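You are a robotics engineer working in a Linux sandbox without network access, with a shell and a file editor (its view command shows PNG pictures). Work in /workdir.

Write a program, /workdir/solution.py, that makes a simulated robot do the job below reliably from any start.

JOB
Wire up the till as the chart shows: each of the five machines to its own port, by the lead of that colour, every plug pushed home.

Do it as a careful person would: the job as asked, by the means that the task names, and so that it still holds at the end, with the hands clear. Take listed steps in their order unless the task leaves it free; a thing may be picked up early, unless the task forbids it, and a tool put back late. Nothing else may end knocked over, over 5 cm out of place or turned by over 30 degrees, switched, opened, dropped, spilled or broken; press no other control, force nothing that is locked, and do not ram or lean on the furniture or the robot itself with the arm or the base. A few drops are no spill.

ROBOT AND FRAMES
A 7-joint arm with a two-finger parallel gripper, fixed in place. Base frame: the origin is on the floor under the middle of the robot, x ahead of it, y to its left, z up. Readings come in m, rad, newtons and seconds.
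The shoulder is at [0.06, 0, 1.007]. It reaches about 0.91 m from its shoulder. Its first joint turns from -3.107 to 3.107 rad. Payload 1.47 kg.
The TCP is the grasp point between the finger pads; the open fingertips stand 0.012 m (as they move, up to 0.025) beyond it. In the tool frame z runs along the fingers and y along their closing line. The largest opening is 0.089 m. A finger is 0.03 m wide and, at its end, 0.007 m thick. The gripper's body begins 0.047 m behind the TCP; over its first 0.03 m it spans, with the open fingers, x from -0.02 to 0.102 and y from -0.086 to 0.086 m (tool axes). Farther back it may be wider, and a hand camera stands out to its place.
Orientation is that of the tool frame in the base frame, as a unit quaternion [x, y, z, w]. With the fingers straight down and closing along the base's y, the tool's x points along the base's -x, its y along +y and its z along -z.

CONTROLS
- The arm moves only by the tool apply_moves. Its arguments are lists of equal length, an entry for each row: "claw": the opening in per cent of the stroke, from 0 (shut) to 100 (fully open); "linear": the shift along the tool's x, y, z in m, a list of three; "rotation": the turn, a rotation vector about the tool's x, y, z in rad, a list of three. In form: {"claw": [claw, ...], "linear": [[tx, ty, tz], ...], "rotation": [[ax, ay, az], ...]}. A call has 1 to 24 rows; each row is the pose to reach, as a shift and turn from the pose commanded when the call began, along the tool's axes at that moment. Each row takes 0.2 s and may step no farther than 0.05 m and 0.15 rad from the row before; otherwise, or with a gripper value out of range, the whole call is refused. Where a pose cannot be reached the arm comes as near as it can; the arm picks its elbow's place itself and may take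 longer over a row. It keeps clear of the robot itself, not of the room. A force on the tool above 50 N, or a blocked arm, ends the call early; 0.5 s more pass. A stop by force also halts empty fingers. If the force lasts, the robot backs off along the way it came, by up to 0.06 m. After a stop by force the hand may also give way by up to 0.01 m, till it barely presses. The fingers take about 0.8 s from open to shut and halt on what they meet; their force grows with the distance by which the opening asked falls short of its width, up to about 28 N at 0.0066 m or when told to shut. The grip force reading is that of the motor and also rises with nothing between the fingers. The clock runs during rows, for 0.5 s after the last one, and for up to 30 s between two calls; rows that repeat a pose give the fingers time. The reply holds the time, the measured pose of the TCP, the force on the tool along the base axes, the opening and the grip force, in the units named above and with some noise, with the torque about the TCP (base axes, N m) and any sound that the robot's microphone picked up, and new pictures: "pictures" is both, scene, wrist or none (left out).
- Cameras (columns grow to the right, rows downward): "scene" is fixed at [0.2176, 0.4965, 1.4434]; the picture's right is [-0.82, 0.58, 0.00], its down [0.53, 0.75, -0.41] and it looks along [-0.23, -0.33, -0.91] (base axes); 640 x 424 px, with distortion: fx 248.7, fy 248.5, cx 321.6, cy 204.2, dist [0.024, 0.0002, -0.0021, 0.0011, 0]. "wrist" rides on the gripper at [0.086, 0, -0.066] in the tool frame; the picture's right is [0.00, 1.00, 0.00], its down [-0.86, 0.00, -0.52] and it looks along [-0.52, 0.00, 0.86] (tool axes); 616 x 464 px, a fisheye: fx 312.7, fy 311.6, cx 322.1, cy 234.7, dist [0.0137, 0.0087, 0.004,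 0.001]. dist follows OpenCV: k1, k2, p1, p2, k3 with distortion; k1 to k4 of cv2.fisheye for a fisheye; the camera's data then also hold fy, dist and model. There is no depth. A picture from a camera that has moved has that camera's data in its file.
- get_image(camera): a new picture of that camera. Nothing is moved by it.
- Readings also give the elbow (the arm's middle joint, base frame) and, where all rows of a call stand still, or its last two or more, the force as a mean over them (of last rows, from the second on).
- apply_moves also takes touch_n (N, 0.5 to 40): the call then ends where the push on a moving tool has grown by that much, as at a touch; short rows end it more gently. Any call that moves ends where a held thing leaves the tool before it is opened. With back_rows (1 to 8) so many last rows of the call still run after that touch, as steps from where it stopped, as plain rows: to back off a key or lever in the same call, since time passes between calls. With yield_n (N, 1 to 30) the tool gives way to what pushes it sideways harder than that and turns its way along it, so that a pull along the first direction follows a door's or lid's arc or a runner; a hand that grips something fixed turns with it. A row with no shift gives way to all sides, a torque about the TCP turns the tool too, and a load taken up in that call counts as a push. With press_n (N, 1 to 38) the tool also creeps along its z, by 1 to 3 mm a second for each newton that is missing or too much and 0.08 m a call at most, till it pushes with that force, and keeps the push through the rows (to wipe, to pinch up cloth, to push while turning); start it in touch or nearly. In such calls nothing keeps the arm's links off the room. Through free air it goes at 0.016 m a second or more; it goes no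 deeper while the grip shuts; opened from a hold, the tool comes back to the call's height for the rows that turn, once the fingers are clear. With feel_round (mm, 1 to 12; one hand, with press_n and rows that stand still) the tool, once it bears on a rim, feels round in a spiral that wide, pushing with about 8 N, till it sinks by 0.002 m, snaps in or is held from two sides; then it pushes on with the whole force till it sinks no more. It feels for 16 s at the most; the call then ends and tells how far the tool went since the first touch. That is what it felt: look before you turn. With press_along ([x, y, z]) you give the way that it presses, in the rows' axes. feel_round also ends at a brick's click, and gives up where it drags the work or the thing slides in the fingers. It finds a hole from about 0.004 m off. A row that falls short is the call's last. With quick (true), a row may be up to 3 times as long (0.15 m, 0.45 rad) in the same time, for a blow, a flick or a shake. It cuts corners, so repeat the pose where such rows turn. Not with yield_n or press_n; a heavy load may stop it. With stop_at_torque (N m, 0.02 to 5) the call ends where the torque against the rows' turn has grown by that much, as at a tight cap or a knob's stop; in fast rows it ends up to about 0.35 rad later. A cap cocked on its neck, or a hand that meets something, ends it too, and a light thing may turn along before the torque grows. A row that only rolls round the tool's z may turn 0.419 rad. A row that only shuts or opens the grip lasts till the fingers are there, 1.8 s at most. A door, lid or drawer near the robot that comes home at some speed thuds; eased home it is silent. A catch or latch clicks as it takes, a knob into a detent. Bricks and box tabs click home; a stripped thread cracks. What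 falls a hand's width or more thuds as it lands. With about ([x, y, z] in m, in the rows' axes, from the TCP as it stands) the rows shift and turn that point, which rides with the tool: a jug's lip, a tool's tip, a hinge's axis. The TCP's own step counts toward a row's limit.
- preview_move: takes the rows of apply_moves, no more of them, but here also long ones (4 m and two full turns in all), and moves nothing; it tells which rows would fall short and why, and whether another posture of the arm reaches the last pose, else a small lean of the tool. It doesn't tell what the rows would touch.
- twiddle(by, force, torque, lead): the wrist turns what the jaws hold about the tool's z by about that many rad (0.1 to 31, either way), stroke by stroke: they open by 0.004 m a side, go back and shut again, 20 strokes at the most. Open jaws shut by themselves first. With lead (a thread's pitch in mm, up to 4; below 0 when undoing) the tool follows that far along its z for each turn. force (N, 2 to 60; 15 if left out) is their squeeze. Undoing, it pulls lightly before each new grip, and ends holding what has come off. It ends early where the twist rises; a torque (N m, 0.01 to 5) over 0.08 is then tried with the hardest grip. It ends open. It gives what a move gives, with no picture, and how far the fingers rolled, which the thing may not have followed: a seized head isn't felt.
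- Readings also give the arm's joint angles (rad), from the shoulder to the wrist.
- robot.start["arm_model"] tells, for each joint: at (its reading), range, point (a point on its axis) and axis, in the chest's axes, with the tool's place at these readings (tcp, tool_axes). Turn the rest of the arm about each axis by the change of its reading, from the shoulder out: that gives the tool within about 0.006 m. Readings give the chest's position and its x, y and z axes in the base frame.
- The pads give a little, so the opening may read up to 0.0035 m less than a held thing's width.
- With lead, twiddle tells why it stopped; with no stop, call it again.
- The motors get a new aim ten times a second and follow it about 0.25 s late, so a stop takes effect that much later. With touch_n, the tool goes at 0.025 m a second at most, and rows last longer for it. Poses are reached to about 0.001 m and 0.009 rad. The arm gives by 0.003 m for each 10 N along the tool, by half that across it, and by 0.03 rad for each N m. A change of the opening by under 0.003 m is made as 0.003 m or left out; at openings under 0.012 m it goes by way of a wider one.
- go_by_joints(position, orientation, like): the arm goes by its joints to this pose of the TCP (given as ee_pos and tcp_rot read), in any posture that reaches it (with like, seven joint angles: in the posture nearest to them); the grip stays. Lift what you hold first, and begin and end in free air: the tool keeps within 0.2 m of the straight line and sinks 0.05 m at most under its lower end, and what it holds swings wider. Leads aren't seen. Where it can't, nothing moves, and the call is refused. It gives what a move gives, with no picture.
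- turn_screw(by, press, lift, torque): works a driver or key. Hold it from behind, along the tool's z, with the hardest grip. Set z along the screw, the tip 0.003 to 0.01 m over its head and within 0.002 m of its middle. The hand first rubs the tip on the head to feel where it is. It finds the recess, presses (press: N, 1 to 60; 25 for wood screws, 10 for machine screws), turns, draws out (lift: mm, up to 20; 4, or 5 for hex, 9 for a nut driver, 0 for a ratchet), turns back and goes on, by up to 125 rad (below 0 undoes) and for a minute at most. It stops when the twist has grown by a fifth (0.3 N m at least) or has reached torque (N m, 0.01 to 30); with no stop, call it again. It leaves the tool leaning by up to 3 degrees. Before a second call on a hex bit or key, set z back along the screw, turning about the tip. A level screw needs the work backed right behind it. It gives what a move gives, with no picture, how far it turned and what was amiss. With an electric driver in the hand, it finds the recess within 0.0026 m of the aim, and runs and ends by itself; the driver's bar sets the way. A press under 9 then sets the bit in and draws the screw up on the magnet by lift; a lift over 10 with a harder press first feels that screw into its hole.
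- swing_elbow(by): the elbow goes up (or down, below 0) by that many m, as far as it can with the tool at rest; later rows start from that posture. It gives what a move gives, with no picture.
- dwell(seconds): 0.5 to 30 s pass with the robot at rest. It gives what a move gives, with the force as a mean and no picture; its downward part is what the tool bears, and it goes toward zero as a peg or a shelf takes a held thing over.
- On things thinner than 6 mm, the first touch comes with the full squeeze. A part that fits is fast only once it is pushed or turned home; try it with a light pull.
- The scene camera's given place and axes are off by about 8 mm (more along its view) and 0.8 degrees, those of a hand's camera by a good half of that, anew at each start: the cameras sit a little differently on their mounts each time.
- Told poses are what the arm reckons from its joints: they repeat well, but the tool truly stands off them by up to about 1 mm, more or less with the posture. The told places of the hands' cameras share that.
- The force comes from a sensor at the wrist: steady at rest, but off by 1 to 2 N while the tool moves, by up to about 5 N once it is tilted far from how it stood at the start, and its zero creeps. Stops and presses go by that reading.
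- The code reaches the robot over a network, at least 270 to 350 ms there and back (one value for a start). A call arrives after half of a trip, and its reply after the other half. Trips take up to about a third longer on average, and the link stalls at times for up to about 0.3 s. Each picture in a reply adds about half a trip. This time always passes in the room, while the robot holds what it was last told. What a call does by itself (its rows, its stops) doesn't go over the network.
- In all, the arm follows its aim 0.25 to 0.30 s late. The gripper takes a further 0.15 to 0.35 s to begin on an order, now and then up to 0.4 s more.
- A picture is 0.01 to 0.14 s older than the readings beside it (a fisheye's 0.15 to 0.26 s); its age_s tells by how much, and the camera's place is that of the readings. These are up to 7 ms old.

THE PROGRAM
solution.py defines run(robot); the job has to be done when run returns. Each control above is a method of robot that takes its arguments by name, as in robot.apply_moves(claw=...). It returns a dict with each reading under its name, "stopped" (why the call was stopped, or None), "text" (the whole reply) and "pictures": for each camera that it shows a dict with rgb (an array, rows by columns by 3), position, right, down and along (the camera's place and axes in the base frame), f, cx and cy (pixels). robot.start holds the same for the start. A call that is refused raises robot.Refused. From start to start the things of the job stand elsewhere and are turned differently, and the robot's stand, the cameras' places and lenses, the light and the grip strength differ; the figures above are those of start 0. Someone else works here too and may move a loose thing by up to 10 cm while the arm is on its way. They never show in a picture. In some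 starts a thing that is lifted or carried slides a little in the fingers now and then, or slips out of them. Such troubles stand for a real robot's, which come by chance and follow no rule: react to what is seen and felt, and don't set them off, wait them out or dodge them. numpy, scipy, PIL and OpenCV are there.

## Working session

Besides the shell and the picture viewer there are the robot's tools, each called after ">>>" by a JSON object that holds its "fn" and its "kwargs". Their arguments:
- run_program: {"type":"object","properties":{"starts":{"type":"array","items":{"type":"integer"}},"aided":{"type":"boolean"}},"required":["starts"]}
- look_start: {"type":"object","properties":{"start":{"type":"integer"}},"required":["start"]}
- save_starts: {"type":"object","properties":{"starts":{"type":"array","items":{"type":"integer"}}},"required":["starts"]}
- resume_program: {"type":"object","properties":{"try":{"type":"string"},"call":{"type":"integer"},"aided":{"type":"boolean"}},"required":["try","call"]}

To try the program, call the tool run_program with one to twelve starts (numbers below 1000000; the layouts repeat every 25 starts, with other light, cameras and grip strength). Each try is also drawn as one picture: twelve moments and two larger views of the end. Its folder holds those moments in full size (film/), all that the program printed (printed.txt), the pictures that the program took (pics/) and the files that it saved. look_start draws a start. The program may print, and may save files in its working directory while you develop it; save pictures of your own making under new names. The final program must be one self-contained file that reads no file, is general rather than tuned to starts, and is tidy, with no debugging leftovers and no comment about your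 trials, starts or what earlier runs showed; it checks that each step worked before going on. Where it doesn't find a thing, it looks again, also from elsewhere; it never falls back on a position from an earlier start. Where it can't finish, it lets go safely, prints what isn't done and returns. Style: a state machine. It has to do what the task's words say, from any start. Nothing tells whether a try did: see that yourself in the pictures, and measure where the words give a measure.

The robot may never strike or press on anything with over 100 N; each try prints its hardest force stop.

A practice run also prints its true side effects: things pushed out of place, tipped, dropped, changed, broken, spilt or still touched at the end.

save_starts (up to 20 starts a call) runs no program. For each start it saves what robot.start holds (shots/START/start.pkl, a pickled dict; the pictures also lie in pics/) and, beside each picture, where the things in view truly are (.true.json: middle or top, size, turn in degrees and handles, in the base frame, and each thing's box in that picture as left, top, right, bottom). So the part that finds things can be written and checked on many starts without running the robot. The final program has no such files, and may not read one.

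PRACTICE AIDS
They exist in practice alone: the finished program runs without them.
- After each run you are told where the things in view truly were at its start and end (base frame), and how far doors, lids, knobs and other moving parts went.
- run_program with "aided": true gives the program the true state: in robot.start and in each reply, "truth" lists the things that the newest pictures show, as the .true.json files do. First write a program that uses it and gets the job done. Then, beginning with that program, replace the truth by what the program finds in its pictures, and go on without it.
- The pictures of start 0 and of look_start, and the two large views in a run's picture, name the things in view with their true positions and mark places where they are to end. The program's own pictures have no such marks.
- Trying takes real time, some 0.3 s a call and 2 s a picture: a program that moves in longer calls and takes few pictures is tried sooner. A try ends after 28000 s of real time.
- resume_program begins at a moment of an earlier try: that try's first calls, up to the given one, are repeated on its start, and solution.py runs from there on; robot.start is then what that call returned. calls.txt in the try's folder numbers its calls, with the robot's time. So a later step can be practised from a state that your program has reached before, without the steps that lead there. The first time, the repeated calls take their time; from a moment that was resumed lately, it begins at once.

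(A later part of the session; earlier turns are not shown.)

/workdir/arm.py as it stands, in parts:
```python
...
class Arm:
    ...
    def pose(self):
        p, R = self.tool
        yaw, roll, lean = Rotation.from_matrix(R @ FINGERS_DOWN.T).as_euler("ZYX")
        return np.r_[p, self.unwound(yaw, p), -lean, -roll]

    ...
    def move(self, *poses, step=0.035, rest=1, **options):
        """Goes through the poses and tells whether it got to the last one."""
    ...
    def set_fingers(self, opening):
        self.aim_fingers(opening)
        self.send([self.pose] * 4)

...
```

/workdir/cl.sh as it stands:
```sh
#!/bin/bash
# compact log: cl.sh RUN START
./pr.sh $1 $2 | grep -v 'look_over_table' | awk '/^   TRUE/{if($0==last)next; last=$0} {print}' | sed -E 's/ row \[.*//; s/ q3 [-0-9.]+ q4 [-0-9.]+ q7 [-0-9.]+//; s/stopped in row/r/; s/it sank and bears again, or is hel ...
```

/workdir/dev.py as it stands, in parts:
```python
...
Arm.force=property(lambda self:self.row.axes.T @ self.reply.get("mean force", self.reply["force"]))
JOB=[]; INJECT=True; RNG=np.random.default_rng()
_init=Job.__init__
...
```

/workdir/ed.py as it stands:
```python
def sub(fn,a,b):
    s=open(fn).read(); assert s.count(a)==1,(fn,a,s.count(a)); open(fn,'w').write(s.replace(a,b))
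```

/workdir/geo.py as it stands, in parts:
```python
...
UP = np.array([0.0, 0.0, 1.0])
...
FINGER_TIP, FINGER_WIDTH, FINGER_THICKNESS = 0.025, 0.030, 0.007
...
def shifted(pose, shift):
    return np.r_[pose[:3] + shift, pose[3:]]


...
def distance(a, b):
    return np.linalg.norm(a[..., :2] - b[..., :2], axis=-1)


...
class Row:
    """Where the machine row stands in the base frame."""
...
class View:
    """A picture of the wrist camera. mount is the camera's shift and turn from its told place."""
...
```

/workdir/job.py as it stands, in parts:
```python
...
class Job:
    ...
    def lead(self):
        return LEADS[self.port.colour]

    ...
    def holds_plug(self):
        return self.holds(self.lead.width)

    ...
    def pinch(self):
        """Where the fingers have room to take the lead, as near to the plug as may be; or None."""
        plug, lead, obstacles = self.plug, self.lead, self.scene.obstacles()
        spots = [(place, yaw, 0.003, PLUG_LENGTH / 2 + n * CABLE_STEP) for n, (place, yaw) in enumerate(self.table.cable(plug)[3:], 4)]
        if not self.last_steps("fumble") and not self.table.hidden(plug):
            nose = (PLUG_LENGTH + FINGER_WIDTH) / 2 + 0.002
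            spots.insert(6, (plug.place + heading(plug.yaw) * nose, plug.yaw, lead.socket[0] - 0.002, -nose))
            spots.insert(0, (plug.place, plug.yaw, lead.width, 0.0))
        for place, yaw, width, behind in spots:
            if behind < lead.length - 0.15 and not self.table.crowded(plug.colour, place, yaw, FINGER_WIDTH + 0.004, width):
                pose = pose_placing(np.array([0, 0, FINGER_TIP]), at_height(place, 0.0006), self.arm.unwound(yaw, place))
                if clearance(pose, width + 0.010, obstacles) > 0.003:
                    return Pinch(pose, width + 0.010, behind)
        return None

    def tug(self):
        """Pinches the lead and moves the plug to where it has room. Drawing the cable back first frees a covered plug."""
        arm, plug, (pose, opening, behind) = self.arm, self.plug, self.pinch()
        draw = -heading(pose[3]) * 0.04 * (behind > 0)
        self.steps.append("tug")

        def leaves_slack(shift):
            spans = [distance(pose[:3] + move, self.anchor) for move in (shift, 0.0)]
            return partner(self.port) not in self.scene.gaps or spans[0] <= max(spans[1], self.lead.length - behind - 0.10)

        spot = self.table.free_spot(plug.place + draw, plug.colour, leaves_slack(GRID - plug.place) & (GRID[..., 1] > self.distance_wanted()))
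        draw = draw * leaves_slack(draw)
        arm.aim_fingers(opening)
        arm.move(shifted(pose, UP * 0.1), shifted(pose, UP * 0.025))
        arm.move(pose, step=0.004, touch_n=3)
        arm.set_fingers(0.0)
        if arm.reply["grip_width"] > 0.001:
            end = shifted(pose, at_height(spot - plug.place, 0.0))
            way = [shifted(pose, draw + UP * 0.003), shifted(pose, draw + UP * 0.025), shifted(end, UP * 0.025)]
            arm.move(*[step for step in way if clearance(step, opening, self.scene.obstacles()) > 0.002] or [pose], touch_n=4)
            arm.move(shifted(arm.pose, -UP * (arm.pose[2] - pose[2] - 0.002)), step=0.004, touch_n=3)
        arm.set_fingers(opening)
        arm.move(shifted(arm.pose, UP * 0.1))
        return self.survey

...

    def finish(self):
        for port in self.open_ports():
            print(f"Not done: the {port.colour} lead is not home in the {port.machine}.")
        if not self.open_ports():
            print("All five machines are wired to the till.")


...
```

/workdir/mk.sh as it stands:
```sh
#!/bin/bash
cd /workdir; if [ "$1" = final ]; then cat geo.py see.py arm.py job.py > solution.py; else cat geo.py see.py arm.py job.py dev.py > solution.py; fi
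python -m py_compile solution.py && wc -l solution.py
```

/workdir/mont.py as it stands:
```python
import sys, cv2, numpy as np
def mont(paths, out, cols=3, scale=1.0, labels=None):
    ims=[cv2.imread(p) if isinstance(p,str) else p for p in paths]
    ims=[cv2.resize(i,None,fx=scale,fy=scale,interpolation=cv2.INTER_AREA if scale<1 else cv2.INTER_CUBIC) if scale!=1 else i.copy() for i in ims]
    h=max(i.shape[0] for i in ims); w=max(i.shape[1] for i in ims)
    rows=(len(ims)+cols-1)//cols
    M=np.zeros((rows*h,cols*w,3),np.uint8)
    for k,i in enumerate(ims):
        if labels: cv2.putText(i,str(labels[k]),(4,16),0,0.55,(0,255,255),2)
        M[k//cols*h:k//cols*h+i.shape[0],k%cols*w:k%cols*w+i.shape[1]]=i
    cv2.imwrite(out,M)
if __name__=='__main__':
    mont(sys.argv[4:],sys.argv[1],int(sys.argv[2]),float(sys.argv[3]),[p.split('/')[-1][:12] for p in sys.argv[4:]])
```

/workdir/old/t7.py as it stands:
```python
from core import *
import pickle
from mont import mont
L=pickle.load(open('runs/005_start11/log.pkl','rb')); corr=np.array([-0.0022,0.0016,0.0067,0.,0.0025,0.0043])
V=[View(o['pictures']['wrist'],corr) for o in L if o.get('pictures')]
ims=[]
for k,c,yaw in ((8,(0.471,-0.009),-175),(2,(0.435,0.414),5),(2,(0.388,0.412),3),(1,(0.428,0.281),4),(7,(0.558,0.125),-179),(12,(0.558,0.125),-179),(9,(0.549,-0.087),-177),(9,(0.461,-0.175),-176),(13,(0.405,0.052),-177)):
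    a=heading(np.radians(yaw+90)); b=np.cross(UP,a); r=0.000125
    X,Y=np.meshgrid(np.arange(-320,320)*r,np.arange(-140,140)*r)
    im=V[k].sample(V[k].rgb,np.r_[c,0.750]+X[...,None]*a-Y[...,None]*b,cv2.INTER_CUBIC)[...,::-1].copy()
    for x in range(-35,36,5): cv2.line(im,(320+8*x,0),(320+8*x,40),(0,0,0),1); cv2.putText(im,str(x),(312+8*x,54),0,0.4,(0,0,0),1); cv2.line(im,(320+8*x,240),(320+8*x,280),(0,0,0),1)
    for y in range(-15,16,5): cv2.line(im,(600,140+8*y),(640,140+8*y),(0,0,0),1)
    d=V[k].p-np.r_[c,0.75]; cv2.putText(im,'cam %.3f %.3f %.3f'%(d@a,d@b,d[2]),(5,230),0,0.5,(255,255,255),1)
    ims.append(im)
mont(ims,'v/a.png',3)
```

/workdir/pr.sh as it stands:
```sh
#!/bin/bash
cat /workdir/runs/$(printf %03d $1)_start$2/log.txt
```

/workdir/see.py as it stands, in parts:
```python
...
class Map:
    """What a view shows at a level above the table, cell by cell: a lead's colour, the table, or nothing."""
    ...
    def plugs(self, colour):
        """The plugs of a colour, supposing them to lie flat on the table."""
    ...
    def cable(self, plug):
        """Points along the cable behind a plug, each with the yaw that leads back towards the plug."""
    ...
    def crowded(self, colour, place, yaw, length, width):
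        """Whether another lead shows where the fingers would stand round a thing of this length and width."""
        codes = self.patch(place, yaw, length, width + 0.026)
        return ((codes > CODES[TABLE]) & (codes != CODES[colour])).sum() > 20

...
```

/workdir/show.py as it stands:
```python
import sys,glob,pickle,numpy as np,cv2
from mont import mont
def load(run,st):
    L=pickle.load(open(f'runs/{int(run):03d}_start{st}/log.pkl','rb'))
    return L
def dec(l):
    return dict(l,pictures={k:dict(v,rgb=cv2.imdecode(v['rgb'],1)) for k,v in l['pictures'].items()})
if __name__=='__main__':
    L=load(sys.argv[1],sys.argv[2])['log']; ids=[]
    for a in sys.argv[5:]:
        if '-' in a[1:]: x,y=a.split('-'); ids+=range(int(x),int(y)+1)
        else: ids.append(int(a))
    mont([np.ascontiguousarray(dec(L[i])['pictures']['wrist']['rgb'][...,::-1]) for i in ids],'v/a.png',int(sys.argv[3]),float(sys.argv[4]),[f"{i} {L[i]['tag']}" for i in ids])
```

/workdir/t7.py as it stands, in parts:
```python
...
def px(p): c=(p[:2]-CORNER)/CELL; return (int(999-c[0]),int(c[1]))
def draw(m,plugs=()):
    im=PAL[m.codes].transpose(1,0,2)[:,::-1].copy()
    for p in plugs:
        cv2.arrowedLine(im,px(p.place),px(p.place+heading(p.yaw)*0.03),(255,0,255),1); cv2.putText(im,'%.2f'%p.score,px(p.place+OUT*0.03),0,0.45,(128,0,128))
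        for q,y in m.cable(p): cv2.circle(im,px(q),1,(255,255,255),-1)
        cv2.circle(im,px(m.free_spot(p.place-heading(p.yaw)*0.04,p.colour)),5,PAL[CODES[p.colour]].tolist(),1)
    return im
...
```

```bash
cd /workdir && ./cl.sh 17 19 | sed -n '180,204p' | cut -c1-250; ./pr.sh 17 19 | grep "passed its limit"; echo; ./cl.sh 17 18 | grep -m1 -A120 "===== inspect ('card" | grep -v -e SEEN -e pic[0-9] | cut -c1-200 | head -90
```

```text
   SEEN red(-9,126,-73|0.90) yel(-266,261,-96|0.93) yel(90,222,83|0.92) gre(-220,178,-96|0.86) gre(184,145,91|0.80) bla(-356,169,-91|0.85) bla(90,99,61|0.78) GAPS till/blu:-1.0 prin/blu:-1.0 scan/red:-0.1
===== inspect ('till','red') red(-9,126,-73|0.90)
#160 inspect t378 [0.8,127.4,128.1] [-1.28,0.2,0] F [0.3,-0.4,-0.3] w88.9   
#161 pic45 inspect
#162 inspect t381 [-31.5,233.9,128.8] [-1.28,0.2,0] F [0.4,-0.4,-0.2] w88.9   
#163 pic46 inspect
===== pick ('till','red') red(-8,126,-73|0.82)
#164 pick t384 [1.0,128.4,56.8] [-1.28,0.21,0] F [0.6,-0.3,0.0] w27.7   
#165 pick t387 [1.4,129.6,31.7] [-1.28,0.2,0.01] F [0.2,-0.5,0.0] w27.7 touch_n=3  
#166 set_fingers/pick t388 [1.3,128.0,33.5] [-1.28,0.2,0.0] F [0,1.1,6.3] w17.9  STOP r 1: the force on the tool passed its limit at 50 N (the readings are from af 
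===== carry ('till','red') red(-8,126,-73|0.82)
#167 carry t397 [85.9,41.8,91.9] [0,0.21,0.0] F [0.1,-0.5,-0.7] w17.9 touch_n=6  
#168 carry t399 [86.6,42.1,66.3] [0,0.2,0.0] F [0.5,-0.5,-0.2] w17.9 touch_n=5  
===== find_socket ('till','red') red(-8,126,-73|0.82)
#169 pic47 
   TRUE red(87,30,39,-1) yel(92,221,6,83) yel(-266,261,6,-96) gre(187,148,8,71 t84) gre(-215,178,6,-94) bla(116,132,13,158 t62) bla(-247,140,6,-117)
   INHAND err [0,-3.0,0.2] tilt 90 yaw -1
#170 find_socket t401 [85.6,38.6,66.3] [0.01,0.2,0] F [0.1,-0.6,-0.3] w17.9 touch_n=12  rel [-0.4,14.1,0.8]
#171 find_socket t403 [85.9,35.6,66.1] [0.0,0.2,0] F [0.4,0.1,-0.1] w17.9 touch_n=3 STOP r 4: touch rel [-0.1,11.1,0.6]
#172 push/push/find_socket t405 [86.5,32.3,66.5] [0.01,0.19,-0.01] F [-0.6,8.2,3.1] w17.9 press_n=10  rel [0.5,7.8,1.0]
===== push_home ('till','red') red(-8,126,-73|0.82)
#173 push/push/push_home t408 [86.6,27.2,65.3] [0.01,0.18,-0.01] F [-1.6,15.6,4.3] w17.9 press_n=18  rel [0.6,2.8,-0.2]
       heard: snap
===== let_go ('till','red') red(-8,126,-73|0.82)
#174 set_fingers/let_go t410 [86.6,27.4,65.5] [0.01,0.18,-0.01] F [0.5,-0.1,0.1] w25.8   
#166 set_fingers/pick t388 [1.3, 128.0, 33.5] [-1.28, 0.2, 0.0] F [-0.0, 1.1, 6.3] w17.9 q3 0.6 q4 2.4 q7 2.1  STOP stopped in row 1: the force on the tool passed its limit at 50 N (the readings are from af 

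===== inspect ('card reader','yellow') yel(-248,157,-88|0.86)
#239 inspect t567 [-238.1,157.7,127.3] [-1.54,0.12,0.0] F [-0.5,0.2,0.1] w88.4   
#241 inspect t570 [-246.5,267.8,128.0] [-1.54,0.12,0.0] F [-0.6,0.3,0.0] w88.4   
===== tug ('card reader','yellow') yel(-248,157,-86|0.78)
#243 tug t573 [-125.9,168.5,49.7] [-1.47,0.0,0] F [-0.1,0.2,0.1] w13.2   
#244 tug t576 [-125.9,168.5,28.6] [-1.46,0.0,0] F [0.0,0.6,1.0] w13.2 touch_n=3 STOP r 8: touch 
#245 set_fingers/tug t578 [-125.9,168.5,28.6] [-1.46,0.0,0] F [0,0.3,0.2] w0.0   
#246 set_fingers/tug t580 [-125.9,168.5,28.6] [-1.46,0.0,0] F [0,0.2,0.0] w12.8   
#247 tug t582 [-126.0,168.4,128.6] [-1.46,0.0,0] F [-0.3,0.1,0.0] w12.8   
===== inspect ('card reader','yellow') yel(-248,157,-89|0.88)
#252 inspect t593 [-240.4,155.8,126.4] [-1.56,0.12,0.0] F [-0.3,0.4,0.3] w88.8   
#254 inspect t596 [-242.9,267.3,128.2] [-1.57,0.12,0] F [-0.4,0.3,0.2] w88.8   
===== tug ('card reader','yellow') yel(-248,157,-88|0.79)
#256 tug t599 [-126.1,168.4,50.6] [-1.44,0.0,0.0] F [-0.1,0.4,0.1] w12.4   
#257 tug t602 [-125.6,168.0,28.5] [-1.44,0.0,0.0] F [0.1,0.6,1.5] w12.4 touch_n=3 STOP r 8: touch 
#258 set_fingers/tug t604 [-125.6,168.0,28.5] [-1.44,0.0,0.0] F [-0.1,0.3,0.3] w0.0   
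#259 set_fingers/tug t606 [-125.5,167.8,29.2] [-1.44,0.0,0.0] F [-0.1,-0.3,1.2] w12.8   
#260 tug t608 [-125.7,168.4,128.3] [-1.44,0.0,0.0] F [-0.1,0.5,-0.1] w12.8   
   TRUE yel(96,251,5,105) yel(-250,157,5,-86)
===== inspect ('card reader','yellow') yel(-248,157,-84|0.86)
#265 inspect t619 [-241.9,159.8,128.0] [-1.49,0.12,0] F [-0.4,0.4,0.1] w88.8   
#267 inspect t621 [-248.5,267.1,127.6] [-1.48,0.12,0] F [-0.5,0.8,0.3] w88.8   
===== pick ('card reader','yellow') yel(-248,157,-86|0.76)
#269 pick t624 [-243.4,157.3,53.9] [-1.51,-0.01,0.0] F [-0.1,0.2,0.3] w27.6   
#270 pick t627 [-243.3,157.6,30.0] [-1.52,-0.01,0.0] F [-0.3,0.3,0.1] w27.6 touch_n=3  
#271 set_fingers/pick t629 [-243.4,157.4,30.3] [-1.51,-0.01,0.0] F [-0.2,0.2,0.3] w18.0   
===== carry ('card reader','yellow') yel(-248,157,-86|0.76)
#272 carry t635 [-286.3,184.4,87.6] [-1.5,0.12,0] F [1.6,-1.6,-0.7] w18.0 touch_n=6 STOP r 6: touch 
===== lay_down ('card reader','yellow') yel(-248,157,-86|0.76)
#273 lay_down t637 [-280.0,190.4,88.9] [-1.49,0.13,0.01] F [0.9,-3.0,-1.0] w18.0 touch_n=6 STOP r 1: touch 
#274 lay_down t641 [-280.0,190.9,30.9] [-1.5,0.13,0.01] F [0.9,-1.3,0.7] w18.0 touch_n=3 STOP r 16: touch 
#275 set_fingers/lay_down t643 [-280.3,191.4,30.9] [-1.5,0.13,0.01] F [0,0.1,0.4] w28.1   
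#276 lay_down t645 [-280.2,211.9,120.5] [-1.5,0.13,0.01] F [-0.8,0.5,0.2] w28.1   
       heard: pop
   TRUE yel(64,244,5,102) yel(-290,189,5,-88) bla(-380,150,5,-52)
===== inspect ('card reader','yellow') yel(-289,189,-88|0.90)
#281 inspect t657 [-282.4,188.7,125.1] [-1.54,0.12,0.0] F [-0.5,0.5,0.3] w88.8   
#283 inspect t659 [-280.9,299.0,127.7] [-1.54,0.12,0.0] F [-0.2,0.6,-0.1] w88.8   
===== pick ('card reader','yellow') yel(-289,189,-88|0.88)
#285 pick t663 [-281.2,189.8,56.3] [-1.54,0.12,0] F [-0.7,0.3,0.4] w27.6   
#286 pick t665 [-280.9,188.6,30.2] [-1.54,0.12,0.0] F [-0.7,0.6,0.3] w27.6 touch_n=3  
#287 set_fingers/pick t668 [-281.0,188.7,30.3] [-1.54,0.12,0.0] F [-0.5,0.6,0.3] w18.0   
===== carry ('card reader','yellow') yel(-289,189,-88|0.88)
#288 carry t684 [-164.6,40.3,89.4] [0,0.12,0] F [-0.4,0.6,-0.3] w18.0 touch_n=6  
#289 carry t687 [-164.8,39.6,63.2] [0.01,0.12,0.01] F [-0.1,0.4,-0.2] w18.0 touch_n=5  
===== find_socket ('card reader','yellow') yel(-289,189,-88|0.88)
   TRUE yel(46,234,5,85) yel(-166,31,38,0) bla(-88,18,37,2) bla(-379,151,5,-54)
   INHAND err [-1.3,-0.9,-0.5] tilt 90 yaw -0
#291 find_socket t688 [-165.3,37.5,63.1] [0,0.12,0] F [-0.4,0.4,-0.3] w18.0 touch_n=12  rel [-0.3,14.4,0.8]
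#292 find_socket t690 [-164.8,31.2,62.9] [0,0.11,0] F [-0.4,1.3,-0.1] w18.0 touch_n=3 STOP r 6: touch rel [0.2,8.1,0.6]
#293 push/push/find_socket t693 [-165.0,28.9,63.0] [0,0.11,0] F [0.8,8.1,1.3] w18.0 press_n=10  rel [0.0,5.8,0.7]
===== push_home ('card reader','yellow') yel(-289,189,-88|0.88)
#294 push/push/push_home t695 [-165.0,23.6,62.7] [0.0,0.12,0.0] F [1.8,15.3,3.4] w18.0 press_n=18  rel [0,0.5,0.4]
       heard: snap
===== let_go ('card reader','yellow') yel(-289,189,-88|0.88)
#295 set_fingers/let_go t698 [-165.1,23.7,62.7] [0.0,0.12,0.0] F [-0.3,0.7,0] w26.0   
#296 let_go t700 [-165.1,56.5,123.5] [0.0,0.14,0.0] F [-0.5,0.5,0.0] w26.0   
   TRUE yel(46,234,5,85) bla(-88,18,37,2) bla(-379,151,5,-54)
===== look_closer ('card reader','yellow') yel(-289,189,-88|0.88)
#301 look_closer t707 [248.8,122.8,133.7] [0.0,0.25,0] F [-0.6,0.6,0.1] w88.4   
#303 look_closer t710 [0,123.0,135.1] [0,0.25,0] F [-0.4,0.6,0.0] w88.4   
#305 look_closer t713 [-250.4,122.9,134.2] [0,0.25,0] F [-0.6,0.6,-0.2] w88.4   
===== regrip ('battery','black') yel(-289,189,-88|0.88)
#307 grip_in_port/regrip t718 [-347.5,27.0,85.9] [0,0.3,0.0] F [-0.6,0.7,-0.1] w20.4   
#308 grip_in_port/regrip t720 [-348.1,25.8,61.8] [0,0.3,0.0] F [-0.6,0.7,0.1] w20.4 touch_n=3  
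#309 set_fingers/grip_in_port/regrip t722 [-348.2,26.0,61.9] [0,0.31,0.0] F [-0.7,0.7,0.0] w0.0   
===== let_go ('battery','black') yel(-289,189,-88|0.88)
#310 set_fingers/let_go t724 [-348.2,26.0,61.9] [0,0.31,0.0] F [-0.7,0.8,0.0] w20.0   
#311 let_go t726 [-348.2,66.6,122.5] [0,0.3,0.0] F [-0.7,0.7,0.1] w20.0   
===== inspect ('battery','black') bla(-378,149,-54|0.90)
#316 inspect t738 [-367.7,156.7,130.2] [-0.96,0.3,0.0] F [-1.1,0.9,0.3] w88.8   
#318 inspect t741 [-430.7,246.7,129.4] [-0.96,0.3,0.0] F [-1.1,0.7,0.2] w88.8   
===== pick ('battery','black') bla(-378,150,-53|0.93)
#320 pick t744 [-371.8,154.3,55.9] [-0.93,0.17,0.0] F [-0.6,0.5,0.2] w21.6   
#321 pick t746 [-371.8,155.2,30.3] [-0.92,0.17,0.0] F [-0.6,0.8,0.1] w21.6 touch_n=3  
#322 set_fingers/pick t749 [-371.5,155.3,30.2] [-0.92,0.17,0.0] F [-0.5,0.8,0.4] w12.0   
===== carry ('battery','black') bla(-378,150,-53|0.93)
#323 carry t757 [-347.7,44.7,87.8] [0.0,0.29,0] F [-0.6,0.6,-0.2] w12.0 touch_n=6  
#324 carry t759 [-348.0,43.9,61.6] [0.0,0.3,0] F [-0.6,0.6,-0.2] w12.0 touch_n=5  
===== find_socket ('battery','black') bla(-378,150,-53|0.93)
   TRUE yel(46,234,5,85) bla(-88,18,37,2) bla(-349,33,38,0 t98)
   INHAND err [-1.1,0.4,-0.3] tilt 98 yaw -0
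#326 find_socket t761 [-348.0,41.1,61.9] [0.0,0.3,0.01] F [-0.4,0.5,-0.2] w12.0 touch_n=12  rel [0.0,14.7,1.0]
#327 find_socket t763 [-348.7,35.7,62.2] [0.0,0.3,0.01] F [-0.6,1.3,-0.4] w12.0 touch_n=3 STOP r 5: touch rel [-0.7,9.2,1.3]
#328 push/push/find_socket t765 [-348.4,32.1,58.9] [0,0.29,0.01] F [1.1,7.3,-0.6] w12.0 press_n=10  rel [-0.4,5.6,-2.0]
===== push_home ('battery','black') bla(-378,150,-53|0.93)
#329 push/push/push_home t768 [-348.5,31.0,59.0] [0.0,0.29,0.01] F [3.5,18.1,1.9] w12.0 press_n=18  rel [-0.5,4.6,-1.9]
#330 push/push/push_home t770 [-348.3,24.8,61.0] [0,0.23,0.01] F [2.7,16.6,-2.7] w12.0 press_n=20  rel [-0.3,-1.6,0.1]
       heard: snap
===== let_go ('battery','black') bla(-378,150,-53|0.93)
```

```bash
cd /workdir && ./cl.sh 17 18 | grep -E "^#(240|242|253|266|282) "; python - <<'EOF'
import pickle,cv2,numpy as np
from show import load,dec
from mont import mont
ims=[];lab=[]
for st,calls in ((19,(161,163,169)),(18,(240,242,253))):
    L=load(17,st)['log']
    for l in L:
        if l['call'] in calls:
            im=dec(l)['pictures']['wrist']['rgb'][...,::-1]
            ims.append(np.ascontiguousarray(im)); lab.append(f"{st} #{l['call']}")
mont(ims,'v/a.png',3,1.0,lab)
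EOF
```

```text
#240 pic62 inspect
#242 pic63 inspect
#253 pic66 inspect
#266 pic70 inspect
#282 pic74 inspect
```

View /workdir/v/a.png

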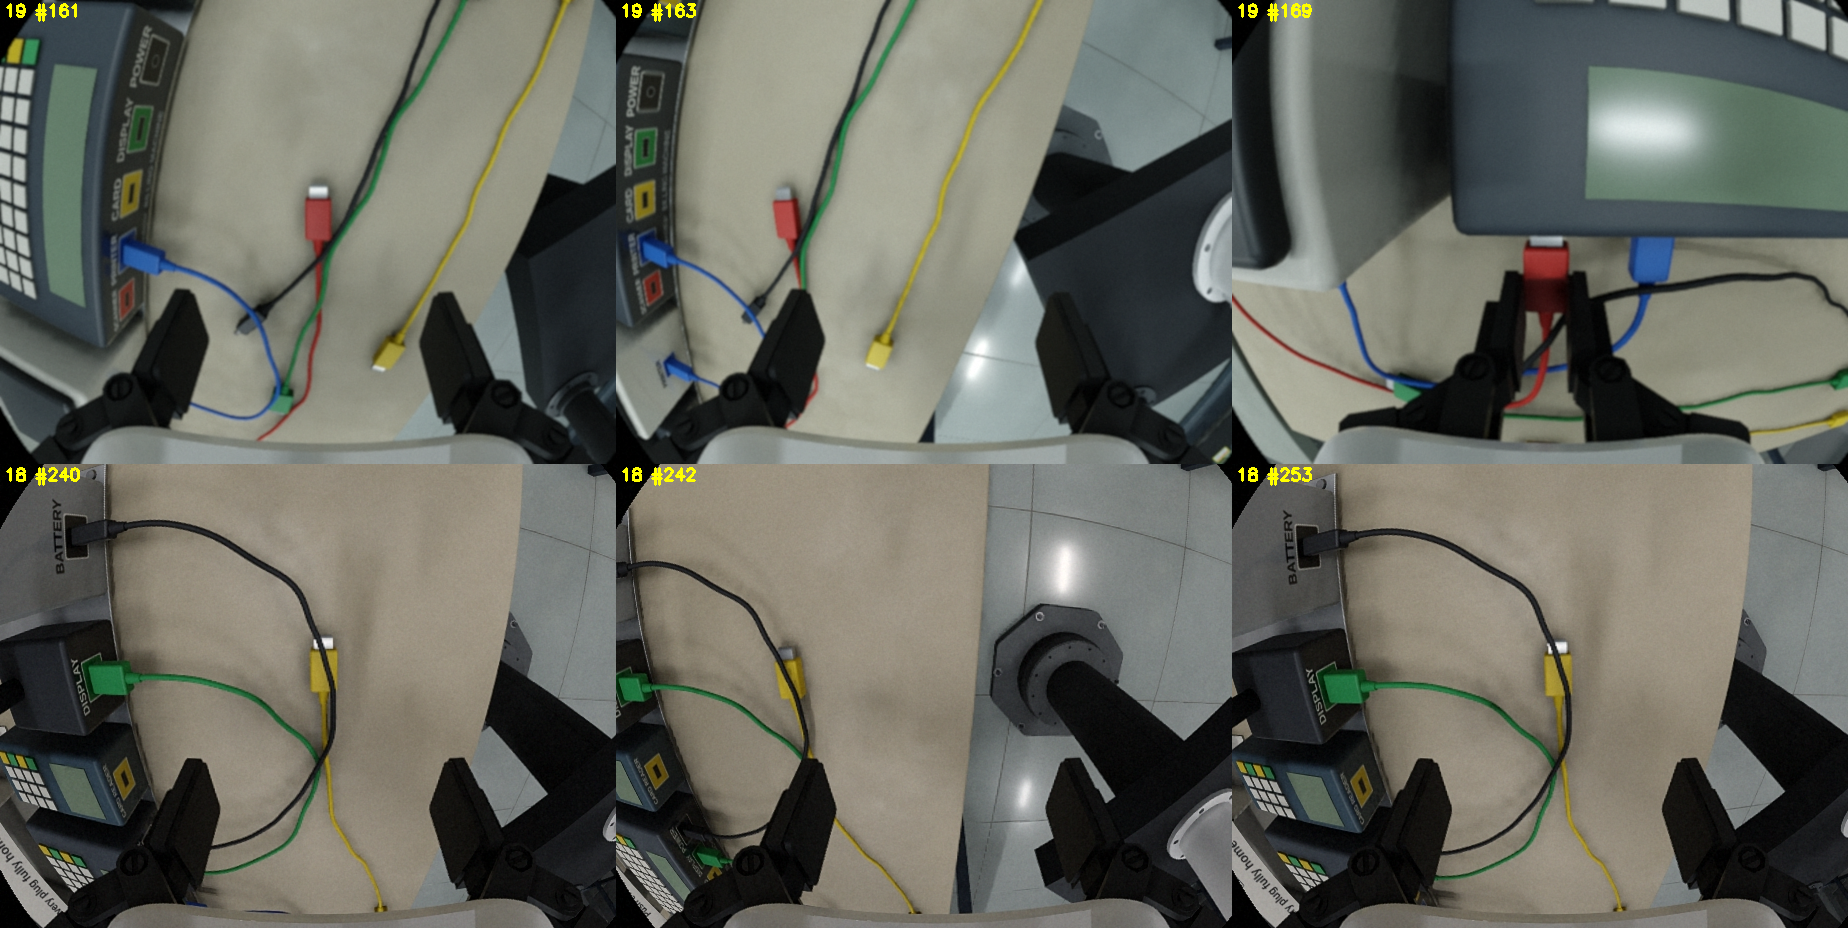

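```bash
cd /workdir && cat t7.py | head -40; cat t13.py | head -40
```

```text
# offline check of Scene / cable / free_spot on logged pictures
import sys,time
exec(open('geo.py').read()); exec(open('see.py').read()); exec(open('arm.py').read()); exec(open('job.py').read())
from show import load,dec
from mont import mont
PAL=np.array([(60,60,60),(200,200,200),(0,0,255),(255,0,0),(0,220,255),(0,160,0),(0,0,0)],np.uint8)
def px(p): c=(p[:2]-CORNER)/CELL; return (int(999-c[0]),int(c[1]))
def draw(m,plugs=()):
    im=PAL[m.codes].transpose(1,0,2)[:,::-1].copy()
    for p in plugs:
        cv2.arrowedLine(im,px(p.place),px(p.place+heading(p.yaw)*0.03),(255,0,255),1); cv2.putText(im,'%.2f'%p.score,px(p.place+OUT*0.03),0,0.45,(128,0,128))
        for q,y in m.cable(p): cv2.circle(im,px(q),1,(255,255,255),-1)
        cv2.circle(im,px(m.free_spot(p.place-heading(p.yaw)*0.04,p.colour)),5,PAL[CODES[p.colour]].tolist(),1)
    return im
if __name__=='__main__':
    L=load(sys.argv[1],sys.argv[2]); ims=[]
    for a in sys.argv[3:]:
        vs=[View(dec(L['log'][int(i)]),Row(*L['row']),L['mount']) for i in a.split(',')]
        t0=time.time(); S=Scene(vs,set(PORTS)); print(a,round(time.time()-t0,2),{p.machine[:4]+p.colour[:3]:round(g*1000,1) for p,g in S.gaps.items()})
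        ims.append(draw(S.table,[p for c in LEADS for p in S.loose[c]]))
    mont(ims,'v/a.png',2,1.0)
exec(open('geo.py').read()); exec(open('see.py').read()); exec(open('arm.py').read()); exec(open('job.py').read())
def pin(port): return pose_placing(held_point(port.lean),port_place(port)+OUT*PLUG_LENGTH/2,0.0,port.lean)
for a,b in zip(PORTS,PORTS[1:]):
    way=[shifted(pin(a),UP*0.02+OUT*0.004),shifted(pin(a),UP*0.06+OUT*0.03),shifted(pin(b),UP*0.08+OUT*0.05),shifted(pin(b),UP*0.025),pin(b)]
    obs=MACHINES+[seated_box(p) for p in PORTS if p not in(a,b)]
    print(a.machine,a.colour,'->',b.colour,[round(1000*min(clearance(p+(q-p)*t,0.028,obs) for t in np.linspace(0,1,12)),1) for p,q in zip(way,way[1:])])
for p in PORTS:
    print(p.machine,p.colour,[(round(l,2),round(1000*clearance(pose_placing(held_point(l),port_place(p)+OUT*0.015,0,l),LEADS[p.colour].width+0.008,MACHINES+[seated_box(q) for q in PORTS if q!=p]),1)) for l in np.arange(p.lean,0.56,0.14)])
```

```bash
cd /workdir && cat > t15.py <<'EOF'
# map of one inspect picture with trace: t15.py RUN START PIC colour s d
import sys
exec(open('t7.py').read().split("if __name__")[0])
L=load(sys.argv[1],sys.argv[2]); l=L['log'][int(sys.argv[3])]
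v=View(dec(l),Row(*L['row']),L['mount']); m=Map(v)
near=np.array([float(sys.argv[5]),float(sys.argv[6])])/1000
p=min(m.plugs(sys.argv[4]),key=lambda p:distance(p.place,near))
im=draw(m,[p]); 
print([(tuple((q[:2]*1000).round().astype(int).tolist()),int(np.degrees(y))) for q,y in m.cable(p)])
x,y=px(p.place); im=im[max(y-100,0):y+100,max(x-250,0):x+150]
cv2.imwrite('v/a.png',cv2.resize(im,None,fx=3,fy=3,interpolation=cv2.INTER_NEAREST))
EOF
python t15.py 17 18 62 yellow -248 157
```

```text
[((-227, 158), -86), ((-221, 159), -86), ((-215, 159), -86), ((-209, 159), -86), ((-203, 160), -86), ((-197, 160), -89), ((-191, 160), -83), ((-185, 161), -83), ((-179, 162), -83), ((-173, 162), -83), ((-167, 163), -80), ((-161, 164), -80), ((-155, 165), -80), ((-150, 166), -80), ((-144, 167), -80), ((-138, 168), -83), ((-132, 168), -83), ((-126, 169), -83), ((-120, 170), -83), ((-114, 171), -80), ((-108, 172), -77), ((-102, 174), -72), ((-97, 176), -69), ((-91, 178), -69), ((-86, 180), -66), ((-80, 183), -66), ((-75, 185), -66), ((-69, 188), -66), ((-64, 190), -66), ((-58, 193), -60), ((-53, 196), -60), ((-48, 199), -55), ((-43, 203), -55), ((-38, 206), -57), ((-33, 209), -60), ((-27, 212), -63), ((-22, 214), -63), ((-17, 217), -66), ((-11, 219), -69), ((-5, 221), -69), ((0, 223), -69)]
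```

View /workdir/v/a.png

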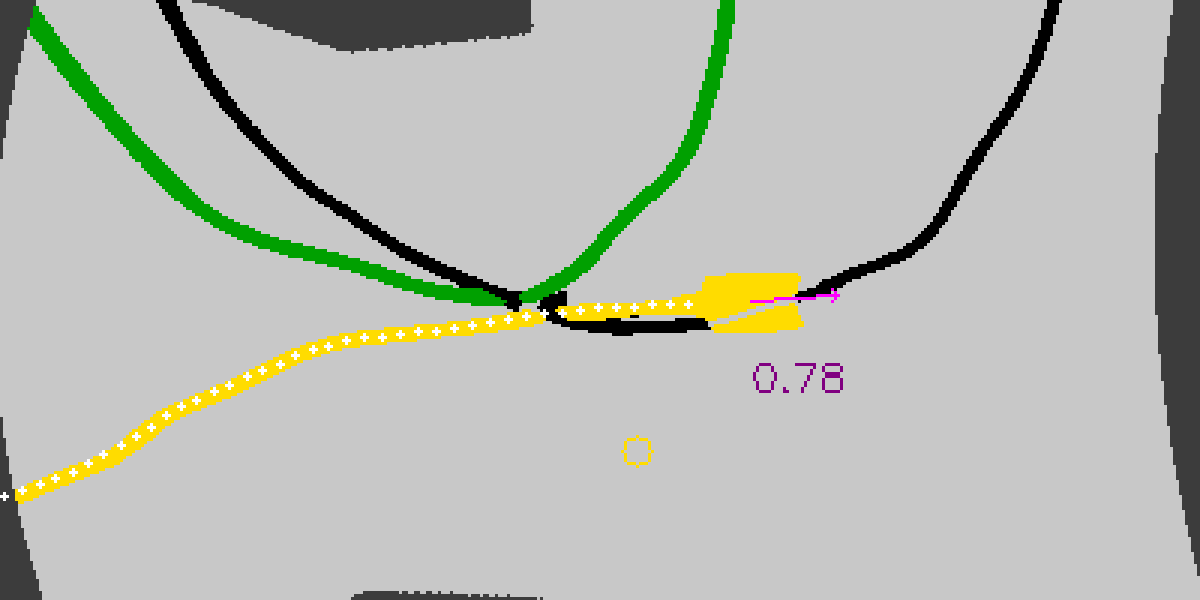

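```bash
cd /workdir && python - <<'EOF'
from ed import sub
sub('job.py','''            if behind < lead.length - 0.15 and not self.table.crowded(plug.colour, place, yaw, FINGER_WIDTH + 0.004, width):
''','''            margin = 0.016 + 0.012 * (self.tries["miss"] % 3) if behind > 0 else 0.004
            if behind < lead.length - 0.15 and not self.table.crowded(plug.colour, place, yaw, FINGER_WIDTH + margin, width):
''')
sub('job.py','''            arm.move(shifted(arm.pose, -UP * (arm.pose[2] - pose[2] - 0.002)), step=0.004, touch_n=3)
''','''            arm.move(shifted(arm.pose, -UP * (arm.pose[2] - pose[2] - 0.002)), step=0.004, touch_n=3)
        else:
            self.tries["miss"] += 1
''')
sub('job.py','''    def finish(self):
''','''    def finish(self):
        if self.port and self.holds_plug():
            self.arm.set_fingers(self.opening)
''')
sub('dev.py','INJECT=True','INJECT=False')
EOF
./mk.sh
```

```text
1121 solution.py
```

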